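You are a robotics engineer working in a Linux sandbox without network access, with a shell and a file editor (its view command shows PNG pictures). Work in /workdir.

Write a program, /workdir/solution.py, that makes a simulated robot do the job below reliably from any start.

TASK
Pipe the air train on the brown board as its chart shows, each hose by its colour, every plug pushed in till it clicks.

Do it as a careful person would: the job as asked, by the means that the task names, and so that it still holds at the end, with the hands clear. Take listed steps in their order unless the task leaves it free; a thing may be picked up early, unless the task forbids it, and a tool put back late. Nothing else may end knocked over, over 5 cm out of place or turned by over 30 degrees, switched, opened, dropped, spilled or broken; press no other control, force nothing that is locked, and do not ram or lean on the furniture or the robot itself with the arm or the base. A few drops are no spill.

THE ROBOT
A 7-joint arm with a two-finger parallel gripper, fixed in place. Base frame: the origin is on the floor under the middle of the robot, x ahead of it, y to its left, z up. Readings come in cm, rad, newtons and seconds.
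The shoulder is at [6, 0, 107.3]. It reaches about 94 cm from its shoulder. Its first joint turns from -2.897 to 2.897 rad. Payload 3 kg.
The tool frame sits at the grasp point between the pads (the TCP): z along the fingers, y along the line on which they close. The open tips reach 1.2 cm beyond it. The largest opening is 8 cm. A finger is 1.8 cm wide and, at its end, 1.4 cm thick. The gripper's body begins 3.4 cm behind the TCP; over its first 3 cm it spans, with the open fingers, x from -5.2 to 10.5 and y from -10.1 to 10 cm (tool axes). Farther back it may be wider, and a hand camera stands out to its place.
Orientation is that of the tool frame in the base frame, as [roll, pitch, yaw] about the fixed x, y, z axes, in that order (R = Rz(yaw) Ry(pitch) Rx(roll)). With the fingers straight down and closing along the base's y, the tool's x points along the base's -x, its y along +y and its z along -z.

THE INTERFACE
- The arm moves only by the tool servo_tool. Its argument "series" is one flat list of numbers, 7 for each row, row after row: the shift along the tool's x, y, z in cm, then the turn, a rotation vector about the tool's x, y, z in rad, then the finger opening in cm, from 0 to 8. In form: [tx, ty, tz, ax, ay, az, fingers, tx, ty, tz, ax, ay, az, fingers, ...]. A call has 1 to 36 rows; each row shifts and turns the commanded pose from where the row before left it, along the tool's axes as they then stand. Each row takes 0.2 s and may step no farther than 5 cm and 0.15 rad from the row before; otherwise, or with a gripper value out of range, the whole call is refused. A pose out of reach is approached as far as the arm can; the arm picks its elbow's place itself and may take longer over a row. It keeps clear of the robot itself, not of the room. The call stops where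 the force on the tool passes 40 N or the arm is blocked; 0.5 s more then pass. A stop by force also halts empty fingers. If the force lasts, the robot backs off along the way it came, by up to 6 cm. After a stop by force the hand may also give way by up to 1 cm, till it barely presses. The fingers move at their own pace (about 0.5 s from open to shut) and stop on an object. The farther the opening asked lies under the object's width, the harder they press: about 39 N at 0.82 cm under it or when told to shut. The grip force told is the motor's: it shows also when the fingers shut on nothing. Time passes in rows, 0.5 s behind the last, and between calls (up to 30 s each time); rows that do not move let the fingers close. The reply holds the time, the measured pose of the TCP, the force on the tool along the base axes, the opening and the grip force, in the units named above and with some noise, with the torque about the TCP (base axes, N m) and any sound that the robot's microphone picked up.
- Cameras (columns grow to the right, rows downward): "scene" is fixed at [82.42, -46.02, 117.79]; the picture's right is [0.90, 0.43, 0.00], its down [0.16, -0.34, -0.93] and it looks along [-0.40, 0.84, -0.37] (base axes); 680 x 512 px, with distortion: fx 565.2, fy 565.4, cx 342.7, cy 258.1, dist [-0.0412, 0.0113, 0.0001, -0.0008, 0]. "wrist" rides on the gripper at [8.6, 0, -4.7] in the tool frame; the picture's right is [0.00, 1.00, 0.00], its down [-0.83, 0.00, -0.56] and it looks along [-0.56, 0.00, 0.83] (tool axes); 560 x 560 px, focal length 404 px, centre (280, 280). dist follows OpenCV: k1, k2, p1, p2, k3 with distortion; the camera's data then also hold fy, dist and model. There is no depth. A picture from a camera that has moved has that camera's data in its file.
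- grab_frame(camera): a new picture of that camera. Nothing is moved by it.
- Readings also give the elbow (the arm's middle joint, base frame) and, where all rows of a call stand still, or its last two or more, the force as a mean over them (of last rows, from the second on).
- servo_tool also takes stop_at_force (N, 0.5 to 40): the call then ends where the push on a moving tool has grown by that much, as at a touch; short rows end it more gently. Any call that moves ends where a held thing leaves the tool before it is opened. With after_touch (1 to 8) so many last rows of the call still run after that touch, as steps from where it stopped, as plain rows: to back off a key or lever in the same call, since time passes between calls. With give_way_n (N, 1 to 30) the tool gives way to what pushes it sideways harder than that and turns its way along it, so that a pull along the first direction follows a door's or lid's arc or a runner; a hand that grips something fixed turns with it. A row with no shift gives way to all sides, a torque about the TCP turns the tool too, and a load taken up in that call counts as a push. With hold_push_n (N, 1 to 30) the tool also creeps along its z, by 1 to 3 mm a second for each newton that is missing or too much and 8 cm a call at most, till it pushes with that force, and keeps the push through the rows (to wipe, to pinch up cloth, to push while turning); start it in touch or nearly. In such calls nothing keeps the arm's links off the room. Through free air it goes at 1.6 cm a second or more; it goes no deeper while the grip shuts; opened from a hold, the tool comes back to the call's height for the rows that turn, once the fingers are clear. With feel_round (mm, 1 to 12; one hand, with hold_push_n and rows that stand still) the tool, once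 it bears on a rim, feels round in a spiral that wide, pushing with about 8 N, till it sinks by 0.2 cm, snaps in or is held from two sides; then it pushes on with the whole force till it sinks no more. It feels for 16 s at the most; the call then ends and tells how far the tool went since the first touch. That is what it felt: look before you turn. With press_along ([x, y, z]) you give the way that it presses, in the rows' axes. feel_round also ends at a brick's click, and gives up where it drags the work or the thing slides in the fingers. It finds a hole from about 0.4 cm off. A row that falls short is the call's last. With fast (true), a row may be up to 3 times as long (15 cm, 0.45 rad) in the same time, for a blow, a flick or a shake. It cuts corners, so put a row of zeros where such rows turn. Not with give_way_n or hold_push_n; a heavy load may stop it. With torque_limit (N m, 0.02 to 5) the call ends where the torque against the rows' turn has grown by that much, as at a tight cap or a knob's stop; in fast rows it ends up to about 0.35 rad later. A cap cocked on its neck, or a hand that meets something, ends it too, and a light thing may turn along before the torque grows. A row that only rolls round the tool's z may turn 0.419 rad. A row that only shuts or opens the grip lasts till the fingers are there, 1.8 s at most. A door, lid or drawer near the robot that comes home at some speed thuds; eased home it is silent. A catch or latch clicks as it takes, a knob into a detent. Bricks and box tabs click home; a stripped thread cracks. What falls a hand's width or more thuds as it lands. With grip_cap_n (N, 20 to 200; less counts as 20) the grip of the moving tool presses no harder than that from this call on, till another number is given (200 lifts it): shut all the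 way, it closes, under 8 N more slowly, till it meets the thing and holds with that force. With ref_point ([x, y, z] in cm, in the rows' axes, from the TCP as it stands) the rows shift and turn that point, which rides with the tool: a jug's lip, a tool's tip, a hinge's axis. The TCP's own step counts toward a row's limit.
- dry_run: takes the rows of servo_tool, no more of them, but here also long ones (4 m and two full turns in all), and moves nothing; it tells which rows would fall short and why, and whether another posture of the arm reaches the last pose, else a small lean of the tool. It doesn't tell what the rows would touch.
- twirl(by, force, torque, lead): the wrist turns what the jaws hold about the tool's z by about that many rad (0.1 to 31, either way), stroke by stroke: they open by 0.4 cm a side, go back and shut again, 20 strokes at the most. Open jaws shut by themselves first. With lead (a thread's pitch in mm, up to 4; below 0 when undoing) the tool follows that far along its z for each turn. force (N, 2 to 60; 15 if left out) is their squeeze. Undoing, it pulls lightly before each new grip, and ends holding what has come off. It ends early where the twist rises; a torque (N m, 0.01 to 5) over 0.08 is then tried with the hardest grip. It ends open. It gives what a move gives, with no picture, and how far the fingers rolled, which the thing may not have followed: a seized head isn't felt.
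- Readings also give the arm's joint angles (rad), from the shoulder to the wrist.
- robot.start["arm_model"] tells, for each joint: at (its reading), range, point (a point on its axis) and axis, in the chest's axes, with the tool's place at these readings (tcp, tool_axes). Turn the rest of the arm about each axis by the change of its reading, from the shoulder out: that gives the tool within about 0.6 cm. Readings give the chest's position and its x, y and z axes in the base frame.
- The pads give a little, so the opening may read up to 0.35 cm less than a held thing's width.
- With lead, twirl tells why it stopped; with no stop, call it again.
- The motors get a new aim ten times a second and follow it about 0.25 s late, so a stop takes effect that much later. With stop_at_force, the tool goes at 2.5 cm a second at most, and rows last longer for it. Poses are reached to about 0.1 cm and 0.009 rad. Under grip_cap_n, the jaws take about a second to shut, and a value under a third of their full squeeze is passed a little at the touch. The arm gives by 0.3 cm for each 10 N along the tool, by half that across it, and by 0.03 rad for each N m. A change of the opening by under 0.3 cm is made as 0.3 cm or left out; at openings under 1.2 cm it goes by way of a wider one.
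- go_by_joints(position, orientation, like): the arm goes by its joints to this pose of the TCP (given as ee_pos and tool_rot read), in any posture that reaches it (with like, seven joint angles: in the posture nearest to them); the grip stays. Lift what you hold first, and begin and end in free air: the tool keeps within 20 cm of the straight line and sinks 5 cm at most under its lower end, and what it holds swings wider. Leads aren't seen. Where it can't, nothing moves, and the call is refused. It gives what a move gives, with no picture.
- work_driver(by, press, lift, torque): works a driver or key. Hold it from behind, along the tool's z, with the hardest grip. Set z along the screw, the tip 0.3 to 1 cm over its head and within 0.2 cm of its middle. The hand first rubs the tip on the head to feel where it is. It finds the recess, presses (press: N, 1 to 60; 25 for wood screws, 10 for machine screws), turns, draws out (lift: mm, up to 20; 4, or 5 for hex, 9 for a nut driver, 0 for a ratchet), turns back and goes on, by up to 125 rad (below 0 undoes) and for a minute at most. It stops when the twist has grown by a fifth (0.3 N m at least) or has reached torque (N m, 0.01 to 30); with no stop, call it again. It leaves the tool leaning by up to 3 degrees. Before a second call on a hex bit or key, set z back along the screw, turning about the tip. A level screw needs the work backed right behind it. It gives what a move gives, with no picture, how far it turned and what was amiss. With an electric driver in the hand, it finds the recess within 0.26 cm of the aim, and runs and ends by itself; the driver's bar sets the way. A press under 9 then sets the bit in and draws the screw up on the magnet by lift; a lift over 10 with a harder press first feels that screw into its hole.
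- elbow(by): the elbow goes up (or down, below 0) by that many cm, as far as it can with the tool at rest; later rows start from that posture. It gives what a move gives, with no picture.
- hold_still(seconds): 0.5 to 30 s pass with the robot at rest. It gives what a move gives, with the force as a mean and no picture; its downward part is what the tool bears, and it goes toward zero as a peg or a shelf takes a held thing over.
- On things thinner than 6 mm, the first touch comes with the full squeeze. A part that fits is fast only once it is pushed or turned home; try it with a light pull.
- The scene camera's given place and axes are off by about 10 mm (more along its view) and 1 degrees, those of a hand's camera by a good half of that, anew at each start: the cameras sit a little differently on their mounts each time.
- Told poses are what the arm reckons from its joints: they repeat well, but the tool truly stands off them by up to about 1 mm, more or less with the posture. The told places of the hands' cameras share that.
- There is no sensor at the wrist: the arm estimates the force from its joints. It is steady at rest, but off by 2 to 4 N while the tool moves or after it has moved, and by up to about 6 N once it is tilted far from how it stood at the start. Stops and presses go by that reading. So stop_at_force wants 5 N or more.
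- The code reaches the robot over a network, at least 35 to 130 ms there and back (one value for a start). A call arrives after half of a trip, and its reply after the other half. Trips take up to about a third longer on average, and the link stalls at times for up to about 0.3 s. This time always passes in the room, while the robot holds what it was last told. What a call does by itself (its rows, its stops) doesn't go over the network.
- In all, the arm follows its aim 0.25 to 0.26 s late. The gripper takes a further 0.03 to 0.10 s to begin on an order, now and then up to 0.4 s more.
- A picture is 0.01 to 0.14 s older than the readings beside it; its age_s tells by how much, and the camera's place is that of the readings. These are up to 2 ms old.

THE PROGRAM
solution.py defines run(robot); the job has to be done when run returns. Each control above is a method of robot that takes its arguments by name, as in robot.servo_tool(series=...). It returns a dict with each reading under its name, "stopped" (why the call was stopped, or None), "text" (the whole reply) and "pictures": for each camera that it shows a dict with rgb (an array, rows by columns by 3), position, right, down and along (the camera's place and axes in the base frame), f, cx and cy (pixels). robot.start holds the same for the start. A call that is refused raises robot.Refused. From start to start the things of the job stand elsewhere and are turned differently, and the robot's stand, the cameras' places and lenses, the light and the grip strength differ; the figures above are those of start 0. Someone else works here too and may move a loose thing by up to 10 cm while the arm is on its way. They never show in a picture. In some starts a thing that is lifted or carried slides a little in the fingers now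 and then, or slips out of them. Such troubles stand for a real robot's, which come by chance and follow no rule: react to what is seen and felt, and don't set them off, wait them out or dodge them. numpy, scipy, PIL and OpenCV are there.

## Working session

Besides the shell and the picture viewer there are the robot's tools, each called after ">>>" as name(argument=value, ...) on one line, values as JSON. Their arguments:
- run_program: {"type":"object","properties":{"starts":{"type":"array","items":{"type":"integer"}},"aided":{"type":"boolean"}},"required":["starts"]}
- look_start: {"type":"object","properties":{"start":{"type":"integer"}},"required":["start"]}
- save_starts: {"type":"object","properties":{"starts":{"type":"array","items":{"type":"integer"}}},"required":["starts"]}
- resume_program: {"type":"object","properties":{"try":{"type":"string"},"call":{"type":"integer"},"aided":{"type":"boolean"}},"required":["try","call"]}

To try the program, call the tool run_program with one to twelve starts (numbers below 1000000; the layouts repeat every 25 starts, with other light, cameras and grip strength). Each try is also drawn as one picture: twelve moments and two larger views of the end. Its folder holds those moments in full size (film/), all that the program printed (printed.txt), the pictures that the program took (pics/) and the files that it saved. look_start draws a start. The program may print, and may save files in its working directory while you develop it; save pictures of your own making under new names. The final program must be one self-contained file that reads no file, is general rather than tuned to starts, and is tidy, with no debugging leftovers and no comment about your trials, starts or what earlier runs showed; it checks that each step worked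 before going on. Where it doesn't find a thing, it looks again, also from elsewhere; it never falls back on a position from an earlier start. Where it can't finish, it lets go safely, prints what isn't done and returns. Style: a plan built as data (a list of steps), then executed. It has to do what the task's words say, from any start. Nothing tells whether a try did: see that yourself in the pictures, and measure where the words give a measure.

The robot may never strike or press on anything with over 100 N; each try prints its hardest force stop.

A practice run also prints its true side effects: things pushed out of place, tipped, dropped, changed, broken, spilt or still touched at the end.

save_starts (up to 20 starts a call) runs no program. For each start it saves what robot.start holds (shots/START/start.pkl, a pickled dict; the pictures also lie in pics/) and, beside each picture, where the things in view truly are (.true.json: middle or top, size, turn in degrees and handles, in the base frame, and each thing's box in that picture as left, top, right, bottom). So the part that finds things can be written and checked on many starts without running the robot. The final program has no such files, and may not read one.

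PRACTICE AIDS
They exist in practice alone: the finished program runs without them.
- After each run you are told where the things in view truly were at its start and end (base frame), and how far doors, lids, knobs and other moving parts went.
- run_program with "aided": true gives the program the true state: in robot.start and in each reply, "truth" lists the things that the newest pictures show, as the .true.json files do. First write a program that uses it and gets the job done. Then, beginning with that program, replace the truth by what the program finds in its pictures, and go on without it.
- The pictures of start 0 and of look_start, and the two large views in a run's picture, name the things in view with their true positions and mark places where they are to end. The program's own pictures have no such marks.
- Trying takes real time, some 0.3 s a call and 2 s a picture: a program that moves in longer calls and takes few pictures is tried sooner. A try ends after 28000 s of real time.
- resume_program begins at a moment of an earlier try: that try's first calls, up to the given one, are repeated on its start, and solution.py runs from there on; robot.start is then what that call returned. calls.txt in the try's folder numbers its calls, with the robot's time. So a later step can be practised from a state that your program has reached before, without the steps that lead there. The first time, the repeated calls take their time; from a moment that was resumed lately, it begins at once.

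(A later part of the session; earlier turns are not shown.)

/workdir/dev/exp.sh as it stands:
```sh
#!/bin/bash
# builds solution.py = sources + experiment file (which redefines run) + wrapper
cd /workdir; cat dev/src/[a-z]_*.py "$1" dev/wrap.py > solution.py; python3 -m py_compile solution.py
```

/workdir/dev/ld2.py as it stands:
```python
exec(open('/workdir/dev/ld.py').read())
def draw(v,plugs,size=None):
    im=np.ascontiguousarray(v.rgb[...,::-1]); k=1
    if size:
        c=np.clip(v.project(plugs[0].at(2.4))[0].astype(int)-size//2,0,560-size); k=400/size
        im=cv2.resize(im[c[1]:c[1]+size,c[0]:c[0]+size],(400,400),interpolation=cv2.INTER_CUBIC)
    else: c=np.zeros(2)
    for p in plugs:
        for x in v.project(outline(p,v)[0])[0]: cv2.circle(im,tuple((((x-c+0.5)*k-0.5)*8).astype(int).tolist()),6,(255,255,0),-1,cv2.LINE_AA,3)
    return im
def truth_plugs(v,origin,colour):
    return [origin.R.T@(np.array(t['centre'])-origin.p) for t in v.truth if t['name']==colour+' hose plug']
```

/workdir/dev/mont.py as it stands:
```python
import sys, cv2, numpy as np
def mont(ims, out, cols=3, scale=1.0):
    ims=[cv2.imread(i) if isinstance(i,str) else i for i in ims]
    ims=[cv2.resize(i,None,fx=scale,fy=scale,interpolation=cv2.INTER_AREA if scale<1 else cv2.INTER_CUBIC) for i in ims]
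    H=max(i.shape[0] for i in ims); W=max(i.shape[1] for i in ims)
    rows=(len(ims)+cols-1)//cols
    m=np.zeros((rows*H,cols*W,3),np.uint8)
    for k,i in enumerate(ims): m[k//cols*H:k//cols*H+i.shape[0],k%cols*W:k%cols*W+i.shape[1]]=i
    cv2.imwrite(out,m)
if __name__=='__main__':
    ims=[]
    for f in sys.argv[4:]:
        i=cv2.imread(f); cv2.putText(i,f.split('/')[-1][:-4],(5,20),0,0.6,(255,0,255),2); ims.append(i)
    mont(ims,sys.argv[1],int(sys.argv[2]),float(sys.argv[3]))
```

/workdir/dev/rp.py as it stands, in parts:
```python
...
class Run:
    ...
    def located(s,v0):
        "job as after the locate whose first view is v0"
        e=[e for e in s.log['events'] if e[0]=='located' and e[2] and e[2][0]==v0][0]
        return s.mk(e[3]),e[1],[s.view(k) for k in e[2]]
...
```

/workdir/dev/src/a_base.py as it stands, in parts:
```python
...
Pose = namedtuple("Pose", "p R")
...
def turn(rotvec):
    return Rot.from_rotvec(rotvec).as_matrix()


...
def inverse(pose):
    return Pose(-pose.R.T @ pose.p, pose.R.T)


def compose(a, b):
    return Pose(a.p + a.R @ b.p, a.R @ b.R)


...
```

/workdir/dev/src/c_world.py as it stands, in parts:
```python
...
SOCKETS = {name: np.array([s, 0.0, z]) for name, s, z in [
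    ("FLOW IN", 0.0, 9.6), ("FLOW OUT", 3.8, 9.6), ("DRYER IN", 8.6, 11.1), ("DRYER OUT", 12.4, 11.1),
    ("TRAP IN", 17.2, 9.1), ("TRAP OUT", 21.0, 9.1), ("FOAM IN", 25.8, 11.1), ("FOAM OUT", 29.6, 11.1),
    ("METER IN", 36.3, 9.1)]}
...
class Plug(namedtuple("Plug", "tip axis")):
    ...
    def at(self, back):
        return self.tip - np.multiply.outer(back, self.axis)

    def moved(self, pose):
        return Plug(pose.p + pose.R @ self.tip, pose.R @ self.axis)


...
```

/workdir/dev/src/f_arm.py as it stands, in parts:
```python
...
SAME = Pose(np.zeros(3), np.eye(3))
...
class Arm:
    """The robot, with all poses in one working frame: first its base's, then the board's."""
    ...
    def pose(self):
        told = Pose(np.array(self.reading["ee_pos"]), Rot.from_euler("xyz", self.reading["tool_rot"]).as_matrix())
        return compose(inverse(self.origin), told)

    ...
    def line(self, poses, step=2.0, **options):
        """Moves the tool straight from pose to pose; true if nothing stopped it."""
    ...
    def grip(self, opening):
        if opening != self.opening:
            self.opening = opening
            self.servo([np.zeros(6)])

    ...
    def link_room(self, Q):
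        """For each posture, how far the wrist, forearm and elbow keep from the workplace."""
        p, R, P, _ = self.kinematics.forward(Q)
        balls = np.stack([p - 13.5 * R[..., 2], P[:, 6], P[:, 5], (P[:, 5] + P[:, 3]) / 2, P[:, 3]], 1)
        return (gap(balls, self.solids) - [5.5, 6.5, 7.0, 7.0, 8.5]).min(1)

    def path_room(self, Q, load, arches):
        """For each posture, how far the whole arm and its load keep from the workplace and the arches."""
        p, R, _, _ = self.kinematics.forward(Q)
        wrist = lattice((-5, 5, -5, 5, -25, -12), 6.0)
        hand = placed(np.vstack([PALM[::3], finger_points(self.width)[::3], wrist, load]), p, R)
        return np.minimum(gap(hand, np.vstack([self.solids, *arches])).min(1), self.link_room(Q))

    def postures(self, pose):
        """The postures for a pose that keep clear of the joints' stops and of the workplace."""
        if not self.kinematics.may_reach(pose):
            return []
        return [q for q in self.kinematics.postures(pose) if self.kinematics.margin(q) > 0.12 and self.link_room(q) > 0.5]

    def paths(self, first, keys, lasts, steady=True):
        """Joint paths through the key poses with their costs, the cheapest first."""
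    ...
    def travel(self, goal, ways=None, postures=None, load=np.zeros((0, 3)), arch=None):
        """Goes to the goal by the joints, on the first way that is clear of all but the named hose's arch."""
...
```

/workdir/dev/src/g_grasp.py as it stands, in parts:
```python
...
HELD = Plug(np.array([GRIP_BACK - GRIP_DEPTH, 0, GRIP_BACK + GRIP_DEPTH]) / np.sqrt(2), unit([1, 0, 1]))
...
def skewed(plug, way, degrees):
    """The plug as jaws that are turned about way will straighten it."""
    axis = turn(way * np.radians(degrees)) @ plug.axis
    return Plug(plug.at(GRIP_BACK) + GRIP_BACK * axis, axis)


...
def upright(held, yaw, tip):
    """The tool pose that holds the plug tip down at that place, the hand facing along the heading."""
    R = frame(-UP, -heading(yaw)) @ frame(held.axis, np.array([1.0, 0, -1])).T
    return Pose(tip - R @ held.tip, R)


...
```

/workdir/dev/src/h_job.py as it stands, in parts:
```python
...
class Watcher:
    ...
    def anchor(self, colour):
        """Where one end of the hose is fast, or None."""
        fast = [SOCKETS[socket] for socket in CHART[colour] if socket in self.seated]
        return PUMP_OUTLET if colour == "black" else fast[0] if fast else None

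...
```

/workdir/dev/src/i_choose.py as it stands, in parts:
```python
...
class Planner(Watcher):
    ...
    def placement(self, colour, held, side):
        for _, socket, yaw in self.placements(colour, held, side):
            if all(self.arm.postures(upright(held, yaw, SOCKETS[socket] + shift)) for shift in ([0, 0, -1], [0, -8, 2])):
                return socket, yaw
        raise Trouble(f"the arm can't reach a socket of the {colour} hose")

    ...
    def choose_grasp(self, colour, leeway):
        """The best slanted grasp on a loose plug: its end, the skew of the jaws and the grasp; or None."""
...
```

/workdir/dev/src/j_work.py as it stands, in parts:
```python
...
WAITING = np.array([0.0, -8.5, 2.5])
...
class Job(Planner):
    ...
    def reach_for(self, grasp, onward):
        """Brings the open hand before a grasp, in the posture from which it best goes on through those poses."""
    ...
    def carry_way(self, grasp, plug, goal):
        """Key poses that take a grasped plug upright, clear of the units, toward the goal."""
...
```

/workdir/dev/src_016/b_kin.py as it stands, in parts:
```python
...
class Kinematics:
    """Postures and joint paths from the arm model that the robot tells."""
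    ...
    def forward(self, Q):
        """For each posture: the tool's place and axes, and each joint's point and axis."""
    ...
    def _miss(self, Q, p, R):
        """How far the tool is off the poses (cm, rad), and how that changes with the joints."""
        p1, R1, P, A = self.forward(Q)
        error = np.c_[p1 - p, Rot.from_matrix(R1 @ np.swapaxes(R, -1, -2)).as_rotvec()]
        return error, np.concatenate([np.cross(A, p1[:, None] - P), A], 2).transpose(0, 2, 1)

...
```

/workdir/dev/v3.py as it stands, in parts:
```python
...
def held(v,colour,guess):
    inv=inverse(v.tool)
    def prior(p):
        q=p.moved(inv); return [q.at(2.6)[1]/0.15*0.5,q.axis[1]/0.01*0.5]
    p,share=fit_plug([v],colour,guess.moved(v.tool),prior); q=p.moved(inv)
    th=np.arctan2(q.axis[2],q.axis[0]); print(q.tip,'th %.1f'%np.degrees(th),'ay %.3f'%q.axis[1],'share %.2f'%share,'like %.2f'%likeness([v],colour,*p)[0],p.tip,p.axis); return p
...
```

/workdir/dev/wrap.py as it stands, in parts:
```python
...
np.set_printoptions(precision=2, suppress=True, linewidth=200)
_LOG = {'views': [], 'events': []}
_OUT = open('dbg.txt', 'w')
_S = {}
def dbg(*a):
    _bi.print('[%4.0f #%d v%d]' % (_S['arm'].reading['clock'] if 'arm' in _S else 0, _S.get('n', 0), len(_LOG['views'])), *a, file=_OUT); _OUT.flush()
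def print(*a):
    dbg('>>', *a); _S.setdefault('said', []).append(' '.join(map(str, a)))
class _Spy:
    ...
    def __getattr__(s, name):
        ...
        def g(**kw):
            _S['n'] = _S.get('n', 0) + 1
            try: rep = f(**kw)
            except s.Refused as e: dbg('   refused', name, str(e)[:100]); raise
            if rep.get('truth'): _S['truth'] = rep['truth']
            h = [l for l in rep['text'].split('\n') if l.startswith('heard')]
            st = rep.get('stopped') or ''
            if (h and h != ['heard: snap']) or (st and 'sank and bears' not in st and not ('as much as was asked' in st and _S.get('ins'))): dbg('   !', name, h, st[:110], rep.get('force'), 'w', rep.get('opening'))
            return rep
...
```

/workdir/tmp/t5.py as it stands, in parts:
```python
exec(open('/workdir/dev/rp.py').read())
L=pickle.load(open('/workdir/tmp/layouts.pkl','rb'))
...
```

```bash
cd /workdir && python3 - <<'E'
s=open('dev/wrap.py').read()
s=s.replace('''            _S['n'] = _S.get('n', 0) + 1
            try: rep = f(**kw)
            except s.Refused as e: dbg('   refused', name, str(e)[:100]); raise
''','''            q0 = _S.get('q')
            try: rep = f(**kw)
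            except s.Refused as e:
                _LOG['joints'].append((q0, kw, None)); dbg('   refused', name, str(e)[:40], np.array(q0 or 0), np.array(kw.get('like', 0))); raise
            _S['n'] = _S.get('n', 0) + 1; _S['q'] = rep.get('joint angles', q0)
            if name == 'go_by_joints':
                _LOG['joints'].append((q0, kw, _S['q']))
                if np.abs(np.array(_S['q']) - kw['like']).max() > 0.3: dbg('   other posture', np.array(kw['like']), np.array(_S['q']))
''')
s=s.replace("_LOG = {'views': [], 'events': []}","_LOG = {'views': [], 'events': [], 'joints': []}")
open('dev/wrap.py','w').write(s)
open('dev/rp.py','a').write('''
class SimRobot:
    "kinematic stand-in: joints follow orders"
    class Refused(Exception): pass
    def __init__(s,start,q,verbose=True):
        s.start=start; s.k=Kinematics(start,SAME); s.q=np.array(q,float); s.w=8.; s.verbose=verbose; s.moves=[]
        p,R,_,_=s.k.forward(s.q); s.pose=Pose(p[0],R[0])
    def ik(s,pose):
        for _ in range(15):
            e,J=s.k._miss(s.q[None],pose.p,pose.R); w=np.array([1,1,1,30,30,30.]); e,J=e[0]*w,J[0]*w[:,None]
            s.q=np.clip(s.q-np.linalg.solve(J.T@J+np.eye(7),J.T@e),s.k.low,s.k.high)
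        s.pose=pose
    def reply(s): return {'ee_pos':s.pose.p,'tool_rot':Rot.from_matrix(s.pose.R).as_euler('xyz'),'joint angles':s.q.copy(),'opening':s.w,'stopped':None,'text':''}
    def go_by_joints(s,position,orientation,like):
        s.moves.append((s.q.copy(),np.array(like)))
        s.q=np.array(like); s.ik(Pose(np.array(position),Rot.from_euler('xyz',orientation).as_matrix()))
        if s.verbose: print('   go',s.q.round(2),np.round(position,1))
        return s.reply()
    def servo_tool(s,series,**k):
        for r in np.reshape(series,(-1,7)): s.ik(compose(s.pose,Pose(r[:3],turn(r[3:6])))); s.w=max(r[6],1.38)
        return s.reply()
    def hold_still(s,seconds): return s.reply()
def simulate(j,start,verbose=True):
    j.arm.robot=SimRobot(start,j.arm.joints,verbose); j.arm.reading=j.arm.robot.reply(); return j.arm.robot
''')
E
cat > tmp/t6.py <<'E'
exec(open('/workdir/dev/rp.py').read())
def carry(run,v0):
    R=Run(run); j,c,views=R.located(v0); r=simulate(j,R.start); arm=j.arm
    end,skew,grasp=j.choose_grasp(c,2.5)
    side=end.side if j.anchor(c) is None else 0
    socket,yaw=j.placement(c,HELD,side); plug=skewed(end.plug,grasp.way,skew); held=plug.moved(inverse(grasp.pose))
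    goal=upright(held,yaw,SOCKETS[socket]+WAITING); print(run,c,socket,np.degrees(yaw))
    way=j.carry_way(grasp,plug,goal)
    r.verbose=False; j.reach_for(grasp,way+[goal]); arm.line([grasp.pose]); arm.grip(0); arm.line(way[:1]); print('   at',arm.joints); r.verbose=True
    try: arm.travel(goal,[way[1:]],load=held.at(np.array([0,2.])),arch=c)
    except Trouble as e: print(e)
    for Q,cost in arm.paths(arm.joints,[arm.pose,*way[1:],goal],arm.postures(goal)[:6]) if 0 else []: print(cost)
if __name__=='__main__':
    carry('018_start0',31); carry('018_start2',113); carry('018_start3',17); carry('018_start3',68); carry('018_start3',97)
    k=Kinematics(Run('018_start0').start,SAME); print(k.low,k.high)
E
python3 tmp/t6.py
```

```text
018_start0 red FLOW OUT -50.0
   at [ 1.84  0.41 -0.71  2.58 -0.86  0.66 -0.52]
   go [ 1.3   0.16 -0.42  2.69 -1.05  0.4  -0.56] [31.9 29.3 81.9]
   go [ 1.04  0.13 -0.31  2.72 -1.33  0.15 -0.41] [32.1 29.5 82.8]
   go [ 0.79  0.2  -0.22  2.61 -1.81 -0.18 -0.04] [32.2 29.8 83.9]
   go [ 0.56  0.31 -0.04  2.4  -2.23 -0.44  0.38] [32.4 30.  85.4]
   go [-0.1   0.45  0.61  2.28 -2.53 -0.52  0.67] [32.8 30.8 87.7]
   go [-0.34  0.57  0.75  2.37 -2.24 -0.52  0.62] [32.5 32.3 89.3]
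   go [-0.01  0.31  0.45  2.6  -1.61 -0.52  0.41] [31.9 33.6 89.4]
   go [ 0.84  0.13 -0.22  2.83 -0.92 -0.52  0.31] [31.2 34.8 89.7]
   go [ 1.85  0.16 -0.94  2.91 -0.28 -0.52  0.36] [30.5 36.2 89.5]
   go [ 2.31  0.36 -1.22  2.91 -0.05 -0.52  0.58] [30.1 36.8 89.3]
   go [ 2.7   0.7  -1.38  2.85  0.06 -0.21  1.13] [29.2 37.9 89.4]
   go [ 2.78  0.77 -1.41  2.7  -0.04  0.23  1.56] [28.5 39.1 89.3]
   go [ 2.63  0.76 -1.35  2.58 -0.17  0.27  1.64] [31.1 41.8 89.5]
018_start2 black DRYER IN 0.0
   at [ 1.59  1.1  -0.49  1.16  0.7   1.79  0.21]
   go [ 1.97  0.9  -0.79  1.61  0.79  1.36  0.1 ] [16.1 59.9 82.7]
   go [ 2.47  0.83 -1.08  2.05  0.99  0.71  0.  ] [16.2 59.9 86.9]
   go [ 2.63  0.87 -1.09  2.19  1.29  0.26 -0.17] [16.2 59.9 89.7]
   go [ 2.66  0.89 -1.05  2.18  1.5   0.06 -0.33] [16.2 59.8 91.2]
   go [ 2.69  0.77 -1.21  2.39  2.2   0.12 -1.19] [25.4 47.3 91.2]
   go [ 2.61  0.66 -1.55  2.69  2.41  0.44 -1.8 ] [37.  31.4 91.1]
   go [ 2.53  0.65 -1.58  2.71  2.38  0.49 -1.87] [39.3 28.3 91. ]
   go [ 2.39  0.63 -1.49  2.62  2.36  0.5  -1.88] [41.8 30.8 91.2]
018_start3 yellow FOAM OUT 50.0
   at [0.74 0.39 0.05 2.4  1.22 0.79 0.5 ]
   go [ 1.51  0.31 -0.57  2.45  1.04  0.63  0.85] [32.2 38.  82.5]
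   go [ 1.88  0.36 -0.88  2.47  0.91  0.6   1.04] [32.3 38.1 83.8]
   go [ 2.19  0.49 -1.14  2.46  0.81  0.64  1.2 ] [32.5 38.2 85.1]
   go [ 2.49  0.89 -1.36  2.39  0.7   0.85  1.41] [32.7 38.4 88.1]
   go [ 2.61  1.26 -1.43  2.31  0.64  1.03  1.46] [32.9 38.5 90.9]
   go [ 2.73  1.37 -1.38  2.53  1.1   0.65  0.76] [34.7 37.6 90.9]
   go [ 2.7   1.34 -1.34  2.59  1.9   0.51 -0.37] [36.3 36.5 90.9]
   go [ 2.59  1.26 -1.48  2.68  2.31  0.93 -1.36] [38.1 35.4 90.9]
   go [ 2.18  1.16 -1.58  2.59  2.03  1.61 -2.12] [40.3 34.1 90.9]
   go [ 2.08  1.17 -1.54  2.46  2.03  1.62 -2.11] [43.1 36.8 90.9]
018_start3 red FLOW OUT -50.0
   at [ 1.12  0.64  0.38  2.   -0.96  1.25 -0.4 ]
the arm finds no clear way to its next pose
018_start3 blue DRYER OUT 50.0
   at [-0.04  0.92  0.61  1.62 -1.32  1.26 -0.75]
the arm finds no clear way to its next pose
[-2.86 -1.73 -2.86  0.1  -2.86 -0.58 -3.65] [2.86 1.73 2.86 3.04 2.86 3.12 2.08]
```

```bash
cd /workdir && ls runs/018_start2/film; python3 dev/mont.py tmp/m.png 3 0.7 $(ls runs/018_start2/film/* | sed -n '1p;5p;8p;10p;12p;13p')
```

```text
00_0s.png
01_32s.png
02_91s.png
03_131s.png
04_219s.png
05_304s.png
06_467s.png
07_647s.png
08_798s.png
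09_935s.png
10_1152s.png
11_1333s.png
```

View /workdir/tmp/m.png

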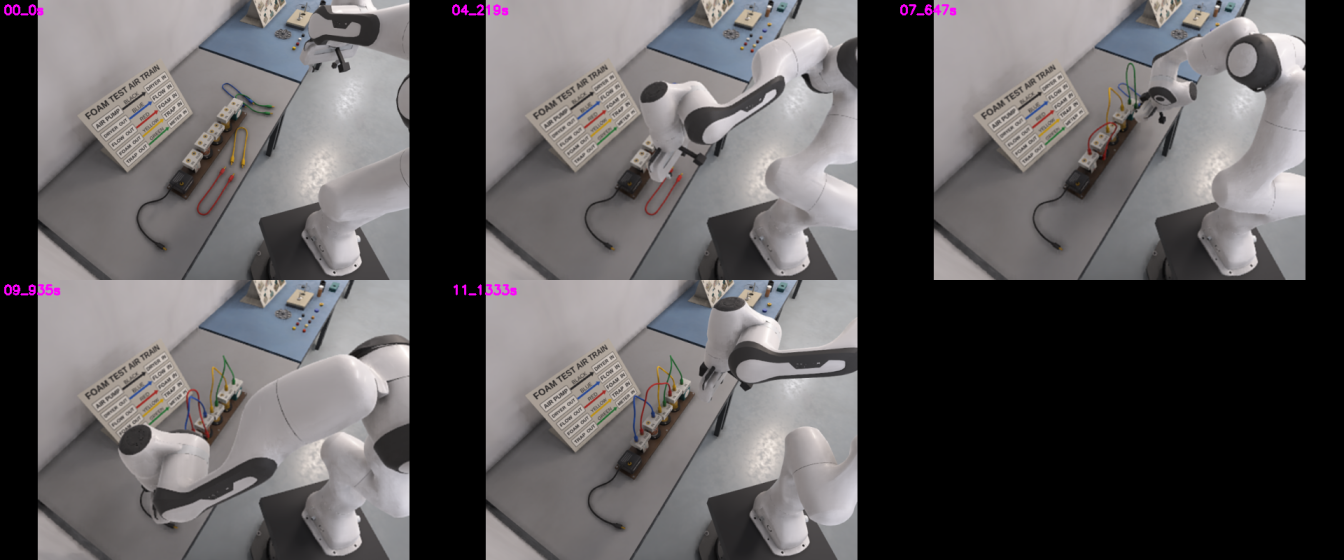

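```bash
cd /workdir && sed -n 163,176p runs/018_start0/calls.txt | tr '\n' ';'; echo; sed -n 605,615p runs/018_start2/calls.txt | tr '\n' ';'; echo;  sed -n 73,83p runs/018_start3/calls.txt | tr '\n' ';'; cat > tmp/t7.py <<'E'
exec(open('/workdir/dev/rp.py').read())
for run in ['018_start0','018_start2','018_start3']:
    R=Run(run)
    for e in R.log['events']:
        if e[0]=='locate' and (run,e[2]['n']) in [('018_start0',138),('018_start2',617),('018_start2',742),('018_start2',753),('018_start3',87)]: print(run,e[2]['n'],e[2]['q'])
    print([ (e[2]['n'],e[2]['q'].round(2).tolist()) for e in R.log['events'] if e[0]=='locate'][-3:])
E
python3 tmp/t7.py
```

```text
163 214.6 s hold_still;164 214.7 s grab_frame;165 216.3 s servo_tool;166 218.1 s go_by_joints;167 219.3 s go_by_joints;168 220.6 s go_by_joints;169 222.0 s go_by_joints;170 223.8 s go_by_joints;171 225.1 s go_by_joints;172 226.7 s go_by_joints;173 228.9 s go_by_joints;174 231.1 s go_by_joints;175 232.7 s go_by_joints;176 235.3 s go_by_joints;
605 863.0 s grab_frame;606 865.5 s servo_tool;607 867.3 s servo_tool;608 868.2 s servo_tool;609 869.4 s hold_still;610 869.5 s grab_frame;611 871.1 s servo_tool;612 872.6 s go_by_joints;613 874.3 s go_by_joints;614 875.4 s servo_tool;615 877.2 s servo_tool;
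73 100.9 s servo_tool;74 101.9 s servo_tool;75 103.1 s hold_still;76 103.2 s grab_frame;77 104.9 s servo_tool;78 107.1 s go_by_joints;79 108.4 s go_by_joints;80 109.7 s go_by_joints;81 111.0 s go_by_joints;82 112.6 s servo_tool;83 114.4 s servo_tool;018_start0 138 [ 2.05  0.52 -1.15  2.46  2.42  0.36 -2.01]
[(614, [2.34, 0.96, -1.99, 2.52, 1.17, 1.22, -1.34]), (656, [-0.1, 1.02, 1.27, 2.55, -1.66, 1.74, -0.22]), (687, [-0.13, 1.01, 1.29, 2.57, -1.67, 1.71, -0.25])]
[(872, [1.68, -1.29, -1.38, 2.73, -1.29, 0.86, -0.0]), (906, [1.63, 1.21, -0.6, 0.99, 0.68, 1.91, 0.05]), (939, [1.63, 1.2, -0.6, 1.0, 0.68, 1.9, 0.06])]
[(1288, [0.66, 0.94, 0.99, 1.98, -1.36, 1.61, -0.31]), (1324, [0.26, 1.4, 0.7, 0.65, -1.11, 1.96, -0.51]), (1357, [0.37, 1.5, 0.63, 0.39, -1.07, 2.01, -0.58])]
```

```bash
cd /workdir && cat > dev/e10.py <<'E'

def run(robot):
    arm = Arm(robot); _S['arm'] = arm
    def go(q, say=True):
        p, R, _, _ = arm.kinematics.forward(np.array(q, float))
        try:
            arm.reading = robot._r.go_by_joints(position=p[0].tolist(), orientation=Rot.from_matrix(R[0]).as_euler('xyz').tolist(), like=list(map(float, q)))
            if say or np.abs(arm.joints - q).max() > 0.05: dbg('ok ', np.array(q), 'off %.2f' % np.abs(arm.joints - q).max(), p[0], arm.reading['stopped'])
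            return True
        except robot.Refused as e:
            dbg('REF', np.array(q), p[0], 'from', arm.joints); return False
    def walk(q, n=6):
        q0 = arm.joints
        for k in range(1, n + 1):
            if not go(q0 + (np.array(q) - q0) * k / n, k == n): return False
    walk([0.42, 0, 0, 1.6, 0, 1.5, 0.4], 2)
    for q1 in (1.5, 2.2, 2.4, 2.5, 2.6, 2.7, 2.8): go([q1, 0, 0, 1.6, 0, 1.5, 0.4])
    walk([2.2, 0.4, -1.0, 1.6, 0.5, 1.0, 0.0], 3)
    walk([2.3, 0.8, -1.2, 1.9, 1.0, 0.5, 0.0], 3)
    walk([2.8, 0.8, -1.2, 1.9, 1.0, 0.5, 0.0], 10)
    walk([2.3, 0.8, -1.5, 1.9, 1.0, 0.5, 0.0], 3)
    walk([2.3, 1.5, -1.6, 1.9, 1.0, 0.5, 0.0], 7)
    walk([2.8, 1.3, -1.6, 1.9, 1.0, 0.5, 0.0], 7)
    walk([2.3, 0.4, -1.5, 1.9, 1.0, 0.5, 0.0], 3)
    walk([2.8, 0.4, -1.5, 1.9, 1.0, 0.5, 0.0], 10)
    walk([0.42, 0, 0, 1.6, 0, 1.5, 0.4], 4)
    for q1 in (-0.8, -1.5, -2.2, -2.4, -2.5, -2.6, -2.7, -2.8): go([q1, 0, 0, 1.6, 0, 1.5, 0.4])
E
dev/exp.sh dev/e10.py
```

```text
(no output)
```

>>> run_program(starts=[2], aided=true)

```text
start 2: the program ran to its end; ended at 81 s after 60 calls; force stops 0; side effects: none; picture: runs/019_start2/film.png
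truly, at the start (base frame, cm): blue air hose middle [84.5, 12.9, 74.4]; blue hose plug middle [74.7, 6.1, 74.7], turned -93.0 degrees; blue hose plug middle [73.5, 10.9, 74.7], turned -73.0 degrees; red air hose middle [29.4, 37.3, 74.4]; red hose plug middle [39.1, 30.6, 74.7], turned 37.0 degrees; red hose plug middle [35.1, 27.8, 74.7], turned 36.0 degrees; yellow air hose middle [52.2, 18.8, 74.4]; yellow hose plug middle [40.6, 21.1, 74.7], turned -120.0 degrees; yellow hose plug middle [43.2, 25.2, 74.7], turned -121.0 degrees; green air hose middle [73.9, 7.6, 75.2]; green hose plug middle [69.1, -1.9, 74.7], turned -41.0 degrees; green hose plug middle [65.0, 0.5, 74.7], turned -28.0 degrees; black air hose middle [29.3, 58.9, 77.0]; black hose plug middle [15.4, 59.0, 74.7], turned -58.0 degrees
truly, at the end (base frame, cm): blue air hose middle [84.5, 12.9, 74.4]; blue hose plug middle [74.7, 6.1, 74.7], turned -93.0 degrees; blue hose plug middle [73.5, 10.9, 74.7], turned -73.0 degrees; red air hose middle [29.4, 37.3, 74.4]; red hose plug middle [39.1, 30.6, 74.7], turned 37.0 degrees; red hose plug middle [35.1, 27.8, 74.7], turned 36.0 degrees; yellow air hose middle [52.2, 18.8, 74.4]; yellow hose plug middle [40.6, 21.1, 74.7], turned -120.0 degrees; yellow hose plug middle [43.2, 25.2, 74.7], turned -121.0 degrees; green air hose middle [73.9, 7.6, 75.2]; green hose plug middle [69.1, -1.9, 74.7], turned -41.0 degrees; green hose plug middle [65.0, 0.5, 74.7], turned -28.0 degrees; black air hose middle [29.3, 58.9, 77.0]; black hose plug middle [15.4, 59.0, 74.7], turned -58.0 degrees
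```

```bash
cd /workdir && cat runs/019_start2/dbg.txt
```

```text
[   1 #0 v0] ok  [ 0.21 -0.12 -0.12  1.93 -0.03  1.31  0.11] off 0.07 [ 58.71   4.62 118.19] None
[   4 #0 v0] ok  [0.42 0.   0.   1.6  0.   1.5  0.4 ] off 0.14 [ 57.61  23.05 125.71] None
[   6 #0 v0] ok  [1.5 0.  0.  1.6 0.  1.5 0.4] off 0.69 [ 10.    56.38 125.71] None
[   6 #0 v0] REF [2.2 0.  0.  1.6 0.  1.5 0.4] [-27.26  45.69 125.71] from [ 0.81 -0.    0.69  1.61  0.    1.5   0.41]
[   6 #0 v0] REF [2.4 0.  0.  1.6 0.  1.5 0.4] [-35.67  38.17 125.71] from [ 0.81 -0.    0.69  1.61  0.    1.5   0.41]
[   6 #0 v0] REF [2.5 0.  0.  1.6 0.  1.5 0.4] [-39.28  33.82 125.71] from [ 0.81 -0.    0.69  1.61  0.    1.5   0.41]
[   6 #0 v0] REF [2.6 0.  0.  1.6 0.  1.5 0.4] [-42.43  29.13 125.71] from [ 0.81 -0.    0.69  1.61  0.    1.5   0.41]
[   6 #0 v0] REF [2.7 0.  0.  1.6 0.  1.5 0.4] [-45.09  24.15 125.71] from [ 0.81 -0.    0.69  1.61  0.    1.5   0.41]
[   6 #0 v0] REF [2.8 0.  0.  1.6 0.  1.5 0.4] [-47.25  18.93 125.71] from [ 0.81 -0.    0.69  1.61  0.    1.5   0.41]
[  10 #0 v0] ok  [ 1.74  0.27 -0.44  1.6   0.33  1.17  0.14] off 0.07 [ 17.19  65.78 114.46] None
[  12 #0 v0] ok  [ 2.2  0.4 -1.   1.6  0.5  1.   0. ] off 0.07 [ 19.61  68.86 116.54] None
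[  15 #0 v0] ok  [ 2.3  0.8 -1.2  1.9  1.   0.5  0. ] off 0.06 [ 31.65  65.5  101.34] None
[  18 #0 v0] ok  [ 2.38  0.76 -1.17  1.91  0.95  0.47  0.02] off 0.05 [ 25.05  67.7  101.36] None
[  19 #0 v0] ok  [ 2.43  0.77 -1.17  1.91  0.96  0.48  0.02] off 0.08 [ 21.64  68.56 101.35] None
[  20 #0 v0] ok  [ 2.48  0.77 -1.18  1.9   0.96  0.48  0.02] off 0.07 [ 18.19  69.26 101.34] None
[  21 #0 v0] ok  [ 2.54  0.78 -1.18  1.9   0.97  0.48  0.01] off 0.07 [ 14.71  69.79 101.34] None
[  22 #0 v0] ok  [ 2.59  0.78 -1.18  1.9   0.97  0.49  0.01] off 0.05 [ 11.2   70.14 101.34] None
[  22 #0 v0] REF [ 2.64  0.79 -1.19  1.9   0.98  0.49  0.01] [  7.68  70.31 101.34] from [ 2.56  0.74 -1.15  1.92  0.92  0.46  0.04]
[  23 #0 v0] ok  [ 2.47  0.76 -1.27  1.91  0.95  0.47  0.03] off 0.08 [ 23.75  68.21 105.63] None
[  25 #0 v0] ok  [ 2.3  0.8 -1.5  1.9  1.   0.5  0. ] off 0.05 [ 44.54  58.58 115.49] None
[  30 #0 v0] ok  [ 2.3   1.19 -1.55  1.9   0.98  0.49  0.01] off 0.05 [ 44.5   59.04 111.41] None
[  31 #0 v0] ok  [ 2.3   1.29 -1.57  1.9   0.99  0.5   0.01] off 0.05 [ 44.49  59.1  110.5 ] None
[  32 #0 v0] ok  [ 2.3   1.4  -1.58  1.9   0.99  0.5   0.  ] off 0.05 [ 44.46  59.16 109.62] None
[  32 #0 v0] ok  [ 2.3  1.5 -1.6  1.9  1.   0.5  0. ] off 0.06 [ 44.41  59.22 108.75] None
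[  34 #0 v0] ok  [ 2.44  1.41 -1.59  1.91  0.96  0.48  0.02] off 0.06 [ 35.72  63.97 109.86] None
[  34 #0 v0] REF [ 2.52  1.39 -1.59  1.9   0.97  0.48  0.02] [ 31.13  65.89 110.38] from [ 2.45  1.38 -1.57  1.91  0.9   0.45  0.05]
[  38 #0 v0] ok  [ 2.3  0.4 -1.5  1.9  1.   0.5  0. ] off 0.01 [ 47.61  55.14 121.86] None
[  40 #0 v0] ok  [ 2.4  0.4 -1.5  1.9  1.   0.5  0. ] off 0.06 [ 41.87  59.01 121.8 ] None
[  41 #0 v0] ok  [ 2.45  0.4  -1.5   1.9   1.    0.5   0.  ] off 0.06 [ 38.88  60.73 121.81] None
[  42 #0 v0] ok  [ 2.5  0.4 -1.5  1.9  1.   0.5  0. ] off 0.05 [ 35.81  62.3  121.82] None
[  43 #0 v0] ok  [ 2.55  0.4  -1.5   1.9   1.    0.5   0.  ] off 0.06 [ 32.66  63.71 121.82] None
[  45 #0 v0] ok  [ 2.65  0.4  -1.5   1.9   1.    0.5   0.  ] off 0.06 [ 26.17  66.06 121.84] None
[  46 #0 v0] ok  [ 2.75  0.4  -1.5   1.9   1.    0.5   0.  ] off 0.06 [ 19.48  67.74 121.85] None
[  47 #0 v0] ok  [ 2.8  0.4 -1.5  1.9  1.   0.5  0. ] off 0.05 [ 16.08  68.34 121.86] None
[  49 #0 v0] ok  [ 2.2   0.28 -1.11  1.83  0.71  0.73  0.12] off 0.06 [ 30.21  64.5  116.35] None
[  51 #0 v0] ok  [ 1.61  0.18 -0.74  1.75  0.47  0.99  0.22] off 0.08 [ 42.92  54.97 116.16] None
[  55 #0 v0] ok  [0.42 0.   0.   1.6  0.   1.5  0.4 ] off 0.44 [ 57.61  23.05 125.71] None
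[  59 #0 v0] ok  [-0.8  0.   0.   1.6  0.   1.5  0.4] off 0.93 [ 45.39 -40.54 125.71] None
[  63 #0 v0] ok  [-1.5  0.   0.   1.6  0.   1.5  0.4] off 1.23 [ 10.02 -56.38 125.71] None
[  67 #0 v0] ok  [-2.2  0.   0.   1.6  0.   1.5  0.4] off 1.50 [-27.25 -45.7  125.71] None
[  70 #0 v0] ok  [-2.4  0.   0.   1.6  0.   1.5  0.4] off 1.58 [-35.66 -38.18 125.71] None
[  74 #0 v0] ok  [-2.5  0.   0.   1.6  0.   1.5  0.4] off 0.93 [-39.27 -33.83 125.71] None
[  76 #0 v0] ok  [-2.6  0.   0.   1.6  0.   1.5  0.4] off 0.99 [-42.42 -29.14 125.71] None
[  78 #0 v0] ok  [-2.7  0.   0.   1.6  0.   1.5  0.4] off 1.04 [-45.08 -24.16 125.71] None
[  81 #0 v0] ok  [-2.8  0.   0.   1.6  0.   1.5  0.4] off 1.10 [-47.24 -18.94 125.71] None
```

```bash
cd /workdir && ls shots/2/pics; python3 dev/mont.py tmp/m.png 3 0.7 shots/0/pics/*scene.png shots/2/pics/*scene.png shots/3/pics/*scene.png shots/5/pics/*scene.png shots/8/pics/*scene.png shots/11/pics/*scene.png
```

```text
000_scene.json
000_scene.png
000_scene.true.json
000_wrist.json
000_wrist.png
000_wrist.true.json
```

View /workdir/tmp/m.png

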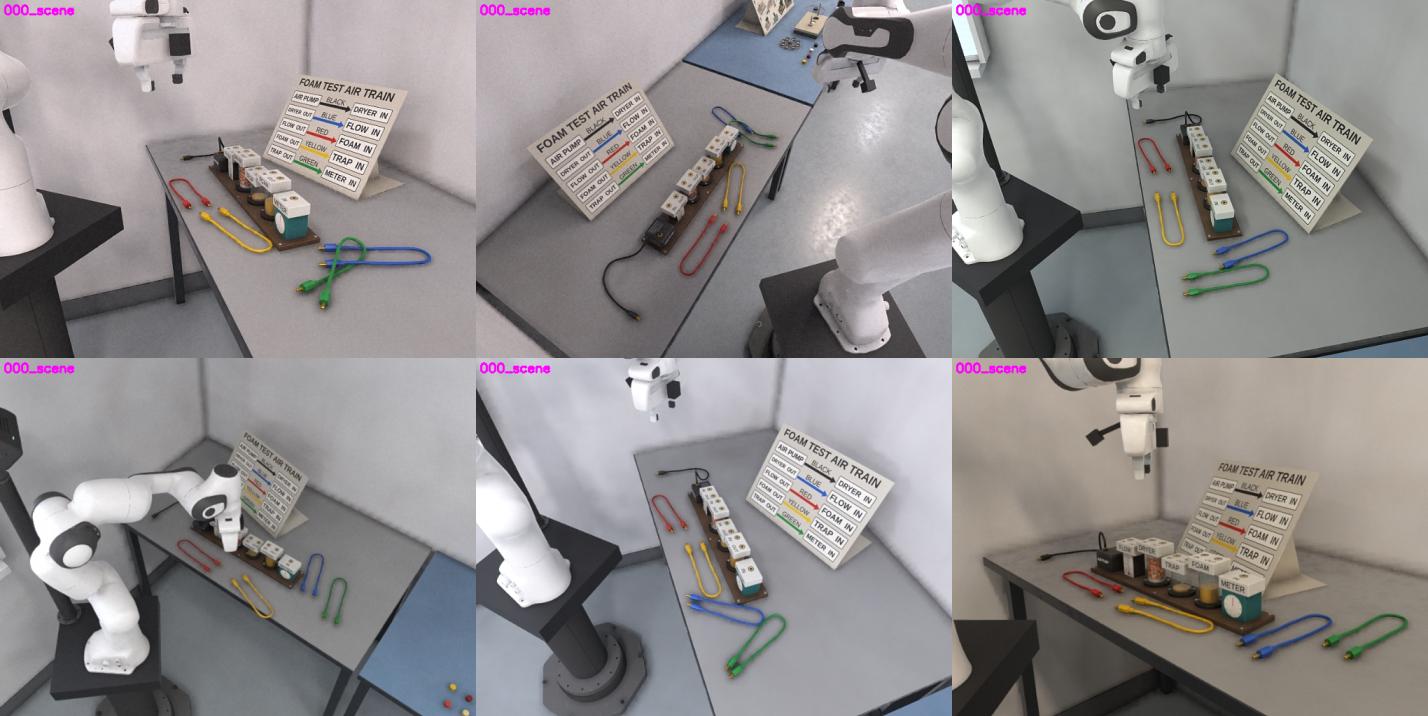

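```bash
cd /workdir && python3 - <<'E'
import cv2,json,numpy as np,sys
sys.path.insert(0,'dev')
from mont import mont
ims=[]
for k in range(15):
    j=json.load(open(f'shots/{k}/pics/000_scene.json')); im=cv2.imread(f'shots/{k}/pics/000_scene.png')
    if k==0: print(j)
    P=np.array(j['position']); R=np.array([j['right'],j['down'],j['along']])
    l=R@(np.array([-22,10,110])-P); u=j['cx']+j['f']*l[0]/l[2]; v=j['cy']+j['f']*l[1]/l[2]
    print(k,P,round(u),round(v),im.shape)
E
```

```text
{'position': [82.42, -46.02, 117.79], 'right': [0.9027, 0.4303, 0.0], 'down': [0.16, -0.3356, -0.9283], 'along': [-0.3994, 0.838, -0.3718], 'f': 565.2, 'cx': 342.7, 'cy': 258.1, 'fy': 565.4, 'dist': [-0.0412, 0.0113, 0.0001, -0.0008, 0], 'model': 'radial', 'age_s': 0.028}
0 [ 82.42 -46.02 117.79] -90 84 (512, 680, 3)
1 [  84.73 -133.88  225.61] 129 195 (512, 680, 3)
2 [ -9.11  41.42 164.93] 698 635 (512, 680, 3)
3 [ 96.65 -41.75 162.88] -44 112 (512, 680, 3)
4 [ 50.8  -37.51 163.7 ] -76 159 (512, 680, 3)
5 [ 33.91 -79.41 218.77] 15 309 (512, 680, 3)
6 [ 48.86 -57.65 140.77] -252 166 (512, 680, 3)
7 [ -9.1   34.95 169.5 ] 613 683 (512, 680, 3)
8 [ 77.31 -30.12 154.  ] -43 98 (512, 680, 3)
9 [ 66.42 -36.71 157.03] -110 118 (512, 680, 3)
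10 [ 58.59 -69.1  167.97] -42 144 (512, 680, 3)
11 [ 50.21 -62.27 112.44] -308 113 (512, 680, 3)
12 [105.6  -71.65 211.24] 33 149 (512, 680, 3)
13 [ 15.44  48.68 159.9 ] 973 535 (512, 680, 3)
14 [ 83.12 -41.14 120.18] -88 84 (512, 680, 3)
```

```bash
cd /workdir && python3 - <<'E'
import cv2,json,numpy as np,sys
sys.path.insert(0,'dev')
from mont import mont
ims=[]
for k in (1,5,12):
    j=json.load(open(f'shots/{k}/pics/000_scene.json')); im=cv2.imread(f'shots/{k}/pics/000_scene.png')
    P=np.array(j['position']); R=np.array([j['right'],j['down'],j['along']])
    for (x,y,c) in [(-20,15,(0,0,255)),(-30,20,(0,255,0))]:
      for z in range(70,171,10):
        uv=cv2.projectPoints(np.array([[x,y,z]],float),cv2.Rodrigues(R)[0],-R@P,np.array([[j['f'],0,j['cx']],[0,j['fy'],j['cy']],[0,0,1]]),np.array(j['dist'],float))[0].ravel()
        cv2.circle(im,(int(uv[0]),int(uv[1])),2,c,-1)
    ims.append(im[:, :400])
mont(ims,'tmp/m.png',3,1.1)
E
```

```text
(no output)
```

View /workdir/tmp/m.png

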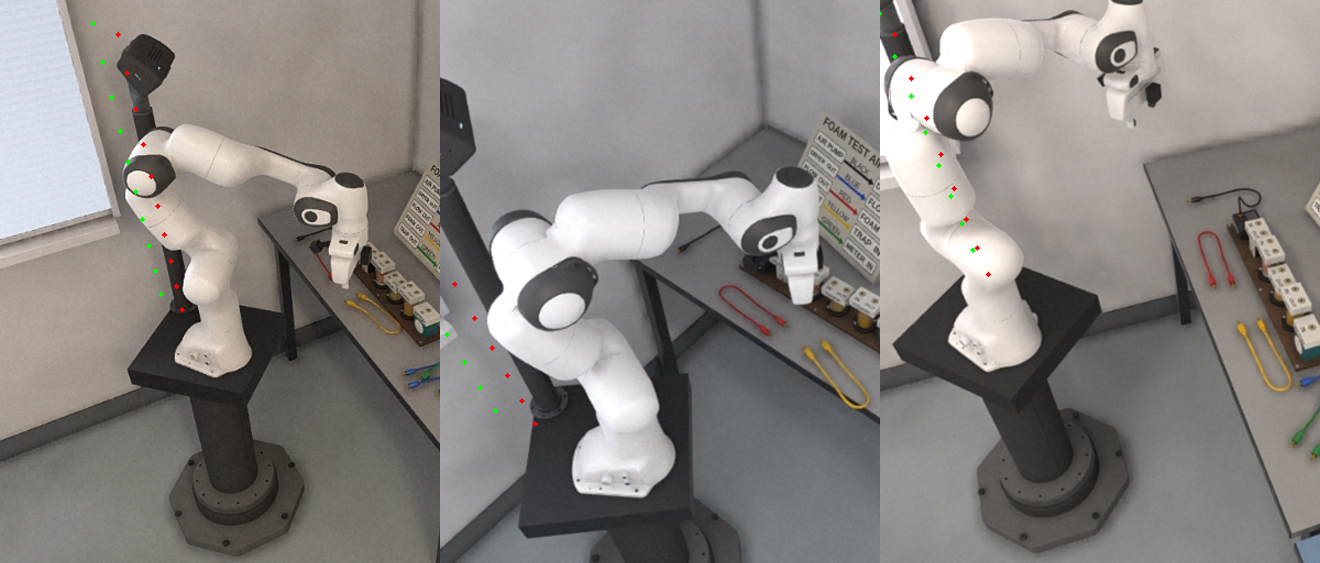

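```bash
cd /workdir && cat > tmp/t7.py <<'E'
exec(open('/workdir/dev/rp.py').read())
import json
def ray(k,u,v,z):
    j=json.load(open(f'shots/{k}/pics/000_scene.json')); P=np.array(j['position']); R=np.array([j['right'],j['down'],j['along']])
    x=cv2.undistortPoints(np.array([[[u,v]]],float),np.array([[j['f'],0,j['cx']],[0,j['fy'],j['cy']],[0,0,1]]),np.array(j['dist'],float)).ravel()
    d=R.T@np.r_[x,1]; return P+d*(z-P[2])/d[2]
print(ray(1,182/1.1,307/1.1,74.5),ray(5,108/1.1,403/1.1,74.5), [ray(1,146/1.1,65/1.1,z) for z in (155,160,165)],[ray(5,5/1.1,125/1.1,z) for z in (155,160,165)])
k=Kinematics(pickle.load(open('/workdir/shots/2/start.pkl','rb')),SAME)
for q in [[2.56,0.74,-1.15,1.92,0.92,0.46,0.04],[2.59,0.78,-1.18,1.9,0.97,.49,0],[2.64,0.79,-1.19,1.9,0.98,0.49,0.01],[2.45,1.38,-1.57,1.91,0.9,0.45,0.05],[2.52,1.39,-1.59,1.9,0.97,0.48,0.02],[2.8,0.4,-1.5,1.9,1,.5,0],[2.7,0.7,-1.38,2.85,0.06,-0.21,1.13]]:
    p,R,P,A=k.forward(np.array(q)); print(P[0,2],P[0,3],A[0,3],A[0,2])
print(k.points,k.axes)
for s in range(15):
    st=pickle.load(open('/workdir/shots/%d/start.pkl'%s,'rb')); print(s,st['chest position'],end=' ')
E
python3 tmp/t7.py
```

```text
[-17.61  11.91  74.5 ] [-16.05  17.41  74.5 ] [array([-11.15,  10.59, 155.  ]), array([ -4.36,   0.36, 160.  ]), array([  2.43,  -9.87, 165.  ])] [array([ -8.5 ,  14.04, 155.  ]), array([ -5.17,   6.71, 160.  ]), array([ -1.85,  -0.62, 165.  ])]
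[-11.79  11.7  130.64] [ -9.73  19.36 128.36] [-0.79  0.03 -0.62] [-0.56  0.37  0.74]
[-12.91  11.65 129.77] [-10.82  19.31 127.56] [-0.76  0.02 -0.65] [-0.6   0.37  0.71]
[-13.67  10.79 129.55] [-11.87  18.55 127.36] [-0.75 -0.01 -0.66] [-0.62  0.34  0.7 ]
[-17.89  19.79 113.3 ] [-12.62  26.14 113.29] [-0.15  0.12 -0.98] [-0.76  0.63  0.19]
[-19.26  18.1  112.99] [-14.43  24.79 113.14] [-0.14  0.12 -0.98] [-0.8   0.57  0.18]
[ -5.58   4.12 136.41] [ -3.33  12.06 136.18] [-0.89  0.24 -0.39] [-0.37  0.13  0.92]
[-12.39   8.7  131.48] [-10.01  16.54 130.46] [-0.76  0.15 -0.63] [-0.58  0.28  0.76]
[[  6.01   0.   107.3 ]
 [  6.01   0.   107.3 ]
 [ -1.69  -0.07 137.95]
 [  6.12  -1.89 139.9 ]
 [ 43.52  -9.54 130.65]
 [ 43.52  -9.54 130.65]
 [ 52.18 -11.19 119.96]] [[ 0.    0.    1.  ]
 [-0.01  1.    0.  ]
 [-0.24 -0.    0.97]
 [ 0.21  0.98  0.06]
 [ 0.88 -0.17 -0.43]
 [ 0.19  0.98  0.  ]
 [ 0.   -0.   -1.  ]]
0 [0.01, -0.0, 107.3] 1 [0.0, -0.0, 107.3] 2 [0.01, 0.0, 107.3] 3 [0.01, -0.0, 107.31] 4 [-0.01, -0.02, 107.3] 5 [-0.01, -0.01, 107.32] 6 [0.01, 0.01, 107.31] 7 [-0.02, 0.02, 107.29] 8 [-0.0, -0.0, 107.28] 9 [0.0, 0.03, 107.32] 10 [0.0, -0.0, 107.29] 11 [-0.01, -0.0, 107.31] 12 [-0.0, 0.0, 107.3] 13 [0.01, 0.0, 107.3] 14 [0.01, -0.0, 107.3] 
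```

```bash
cd /workdir && cat > tmp/t7.py <<'E'
exec(open('/workdir/dev/rp.py').read())
def carry(run,v0):
    R=Run(run); j,c,views=R.located(v0); r=simulate(j,R.start); arm=j.arm
    end,skew,grasp=j.choose_grasp(c,2.5)
    side=end.side if j.anchor(c) is None else 0
    socket,yaw=j.placement(c,HELD,side); plug=skewed(end.plug,grasp.way,skew); held=plug.moved(inverse(grasp.pose))
    goal=upright(held,yaw,SOCKETS[socket]+WAITING); print(run,c,socket,np.degrees(yaw),arm.arches)
    way=j.carry_way(grasp,plug,goal); print([x.p.round(1).tolist() for x in way])
    lasts=arm.postures(goal); print('lasts',*lasts,sep='\n  ')
    for q in arm.postures(way[0]):
        print('first',q)
        for steady in (True,False):
          for Q,cost in arm.paths(q,[*way,goal],lasts[:6],steady)[:2]:
            room=arm.path_room(Q,held.at(np.array([0,2.])),[b for k,b in arm.arches.items() if k!=c]); print('   ',steady,'%.0f'%cost,Q[-1],'room %.1f at %d/%d'%(room.min(),room.argmin(),len(Q)),'link %.1f'%arm.link_room(Q).min(),'q1max %.2f'%Q[:,0].max())
carry('018_start3',68); carry('018_start3',97)
E
python3 tmp/t7.py
```

```text
018_start3 red FLOW OUT -50.0 {'yellow': (np.float64(24.371831863818073), np.float64(31.1), np.float64(-6.943057770090072), 2.5, 0, np.float64(29.1))}
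[[6.4, -15.9, 5.5], [6.4, -15.0, 15.4], [3.1, -13.0, 15.4]]
lasts
  [ 2.5   0.85 -1.13  2.14 -0.06  0.6   1.67]
first [ 1.83  0.63 -0.38  2.05 -0.55  1.   -0.64]
    True 64 [ 2.51  0.87 -1.14  2.14 -0.04  0.6   1.66] room 1.5 at 7/23 link 8.1 q1max 2.70
    False 15 [ 2.5   0.85 -1.13  2.13 -0.07  0.6   1.68] room 3.4 at 0/23 link 8.1 q1max 2.53
first [ 0.95  0.7   0.56  1.99 -1.06  1.34 -0.36]
    True 55 [ 2.51  0.86 -1.14  2.14 -0.04  0.6   1.66] room 1.6 at 7/23 link 8.1 q1max 2.70
    False 19 [ 2.5   0.84 -1.13  2.13 -0.08  0.6   1.68] room 3.5 at 0/23 link 8.0 q1max 2.51
first [ 0.43  1.28  1.25  1.96 -1.58  1.94 -0.23]
    True 70 [ 2.47  0.81 -1.1   2.13 -0.15  0.61  1.73] room 1.7 at 7/23 link 8.2 q1max 2.47
    False 26 [ 2.5   0.84 -1.12  2.13 -0.09  0.6   1.69] room 3.4 at 0/23 link 8.0 q1max 2.50
first [ 2.41  0.97 -0.95  2.07  0.12  0.89 -1.1 ]
    True 75 [ 2.51  0.87 -1.14  2.14 -0.04  0.6   1.65] room 1.4 at 7/23 link 7.9 q1max 2.71
    False 17 [ 2.5   0.85 -1.13  2.14 -0.06  0.6   1.67] room 3.2 at 0/23 link 8.2 q1max 2.54
018_start3 blue DRYER OUT 50.0 {'yellow': (np.float64(24.371831863818073), np.float64(31.1), np.float64(-6.943057770090072), 2.5, 0, np.float64(29.1))}
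[[61.4, -3.1, 5.7], [61.4, -3.1, 16.9], [13.1, -13.0, 16.9]]
lasts
  [ 0.95  0.19  0.15  2.36  1.83  0.37 -2.29]
  [ 0.01  0.45  1.15  2.31  1.82  0.05 -2.48]
  [-0.49  1.28  1.3   2.36 -1.84  0.41  0.39]
  [ 2.11  0.35 -1.05  2.39  1.9   0.65 -2.16]
  [-0.1   0.71  0.95  2.14 -2.33 -0.15  1.29]
  [-0.2   0.67  1.18  2.57  0.01 -0.25 -0.95]
  [-0.13  0.61  0.99  2.52 -0.61 -0.26 -0.38]
first [ 0.82  0.86 -0.46  1.69 -0.51  0.8  -1.07]
    True 11 [ 0.69  0.21  0.42  2.35  1.82  0.33 -2.31] room -2.9 at 18/22 link 6.4 q1max 0.73
    True 11 [ 0.69  0.21  0.42  2.35  1.82  0.33 -2.31] room -2.9 at 18/22 link 6.4 q1max 0.73
    False 8 [ 0.93  0.19  0.17  2.36  1.83  0.37 -2.29] room -2.7 at 18/22 link 5.8 q1max 0.93
    False 8 [ 0.93  0.19  0.17  2.36  1.83  0.37 -2.29] room -2.7 at 18/22 link 5.8 q1max 0.93
first [ 0.29  0.81  0.18  1.65 -1.03  1.04 -0.83]
    True 12 [ 0.32  0.28  0.81  2.34  1.81  0.23 -2.36] room -2.9 at 18/22 link 6.4 q1max 0.32
    True 12 [ 0.32  0.28  0.81  2.34  1.81  0.23 -2.36] room -2.9 at 18/22 link 6.4 q1max 0.32
    False 9 [ 0.49  0.24  0.63  2.35  1.82  0.28 -2.33] room -2.6 at 18/22 link 5.9 q1max 0.49
    False 9 [ 0.49  0.24  0.63  2.35  1.82  0.28 -2.33] room -2.6 at 18/22 link 5.9 q1max 0.49
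first [-0.28  1.12  0.96  1.62 -1.6   1.5  -0.73]
    True 12 [-0.49  1.28  1.3   2.36 -1.84  0.42  0.38] room -3.0 at 18/22 link 6.4 q1max -0.39
    True 12 [-0.49  1.28  1.3   2.36 -1.84  0.42  0.38] room -3.0 at 18/22 link 6.4 q1max -0.39
    False 7 [-0.49  1.28  1.3   2.36 -1.84  0.42  0.38] room -2.9 at 18/22 link 6.0 q1max -0.38
    False 7 [-0.49  1.28  1.3   2.36 -1.84  0.42  0.38] room -2.9 at 18/22 link 6.0 q1max -0.38
first [ 1.32  1.28 -1.06  1.7   0.46  0.79 -1.65]
    True 9 [ 1.24  0.19 -0.14  2.36  1.84  0.42 -2.26] room -2.9 at 18/22 link 6.3 q1max 1.26
    True 9 [ 1.24  0.19 -0.14  2.36  1.84  0.42 -2.26] room -2.9 at 18/22 link 6.3 q1max 1.26
    False 6 [ 1.46  0.2  -0.37  2.37  1.85  0.46 -2.25] room -2.9 at 18/22 link 5.8 q1max 1.46
    False 6 [ 1.46  0.2  -0.37  2.37  1.85  0.46 -2.25] room -2.9 at 18/22 link 5.8 q1max 1.46
```

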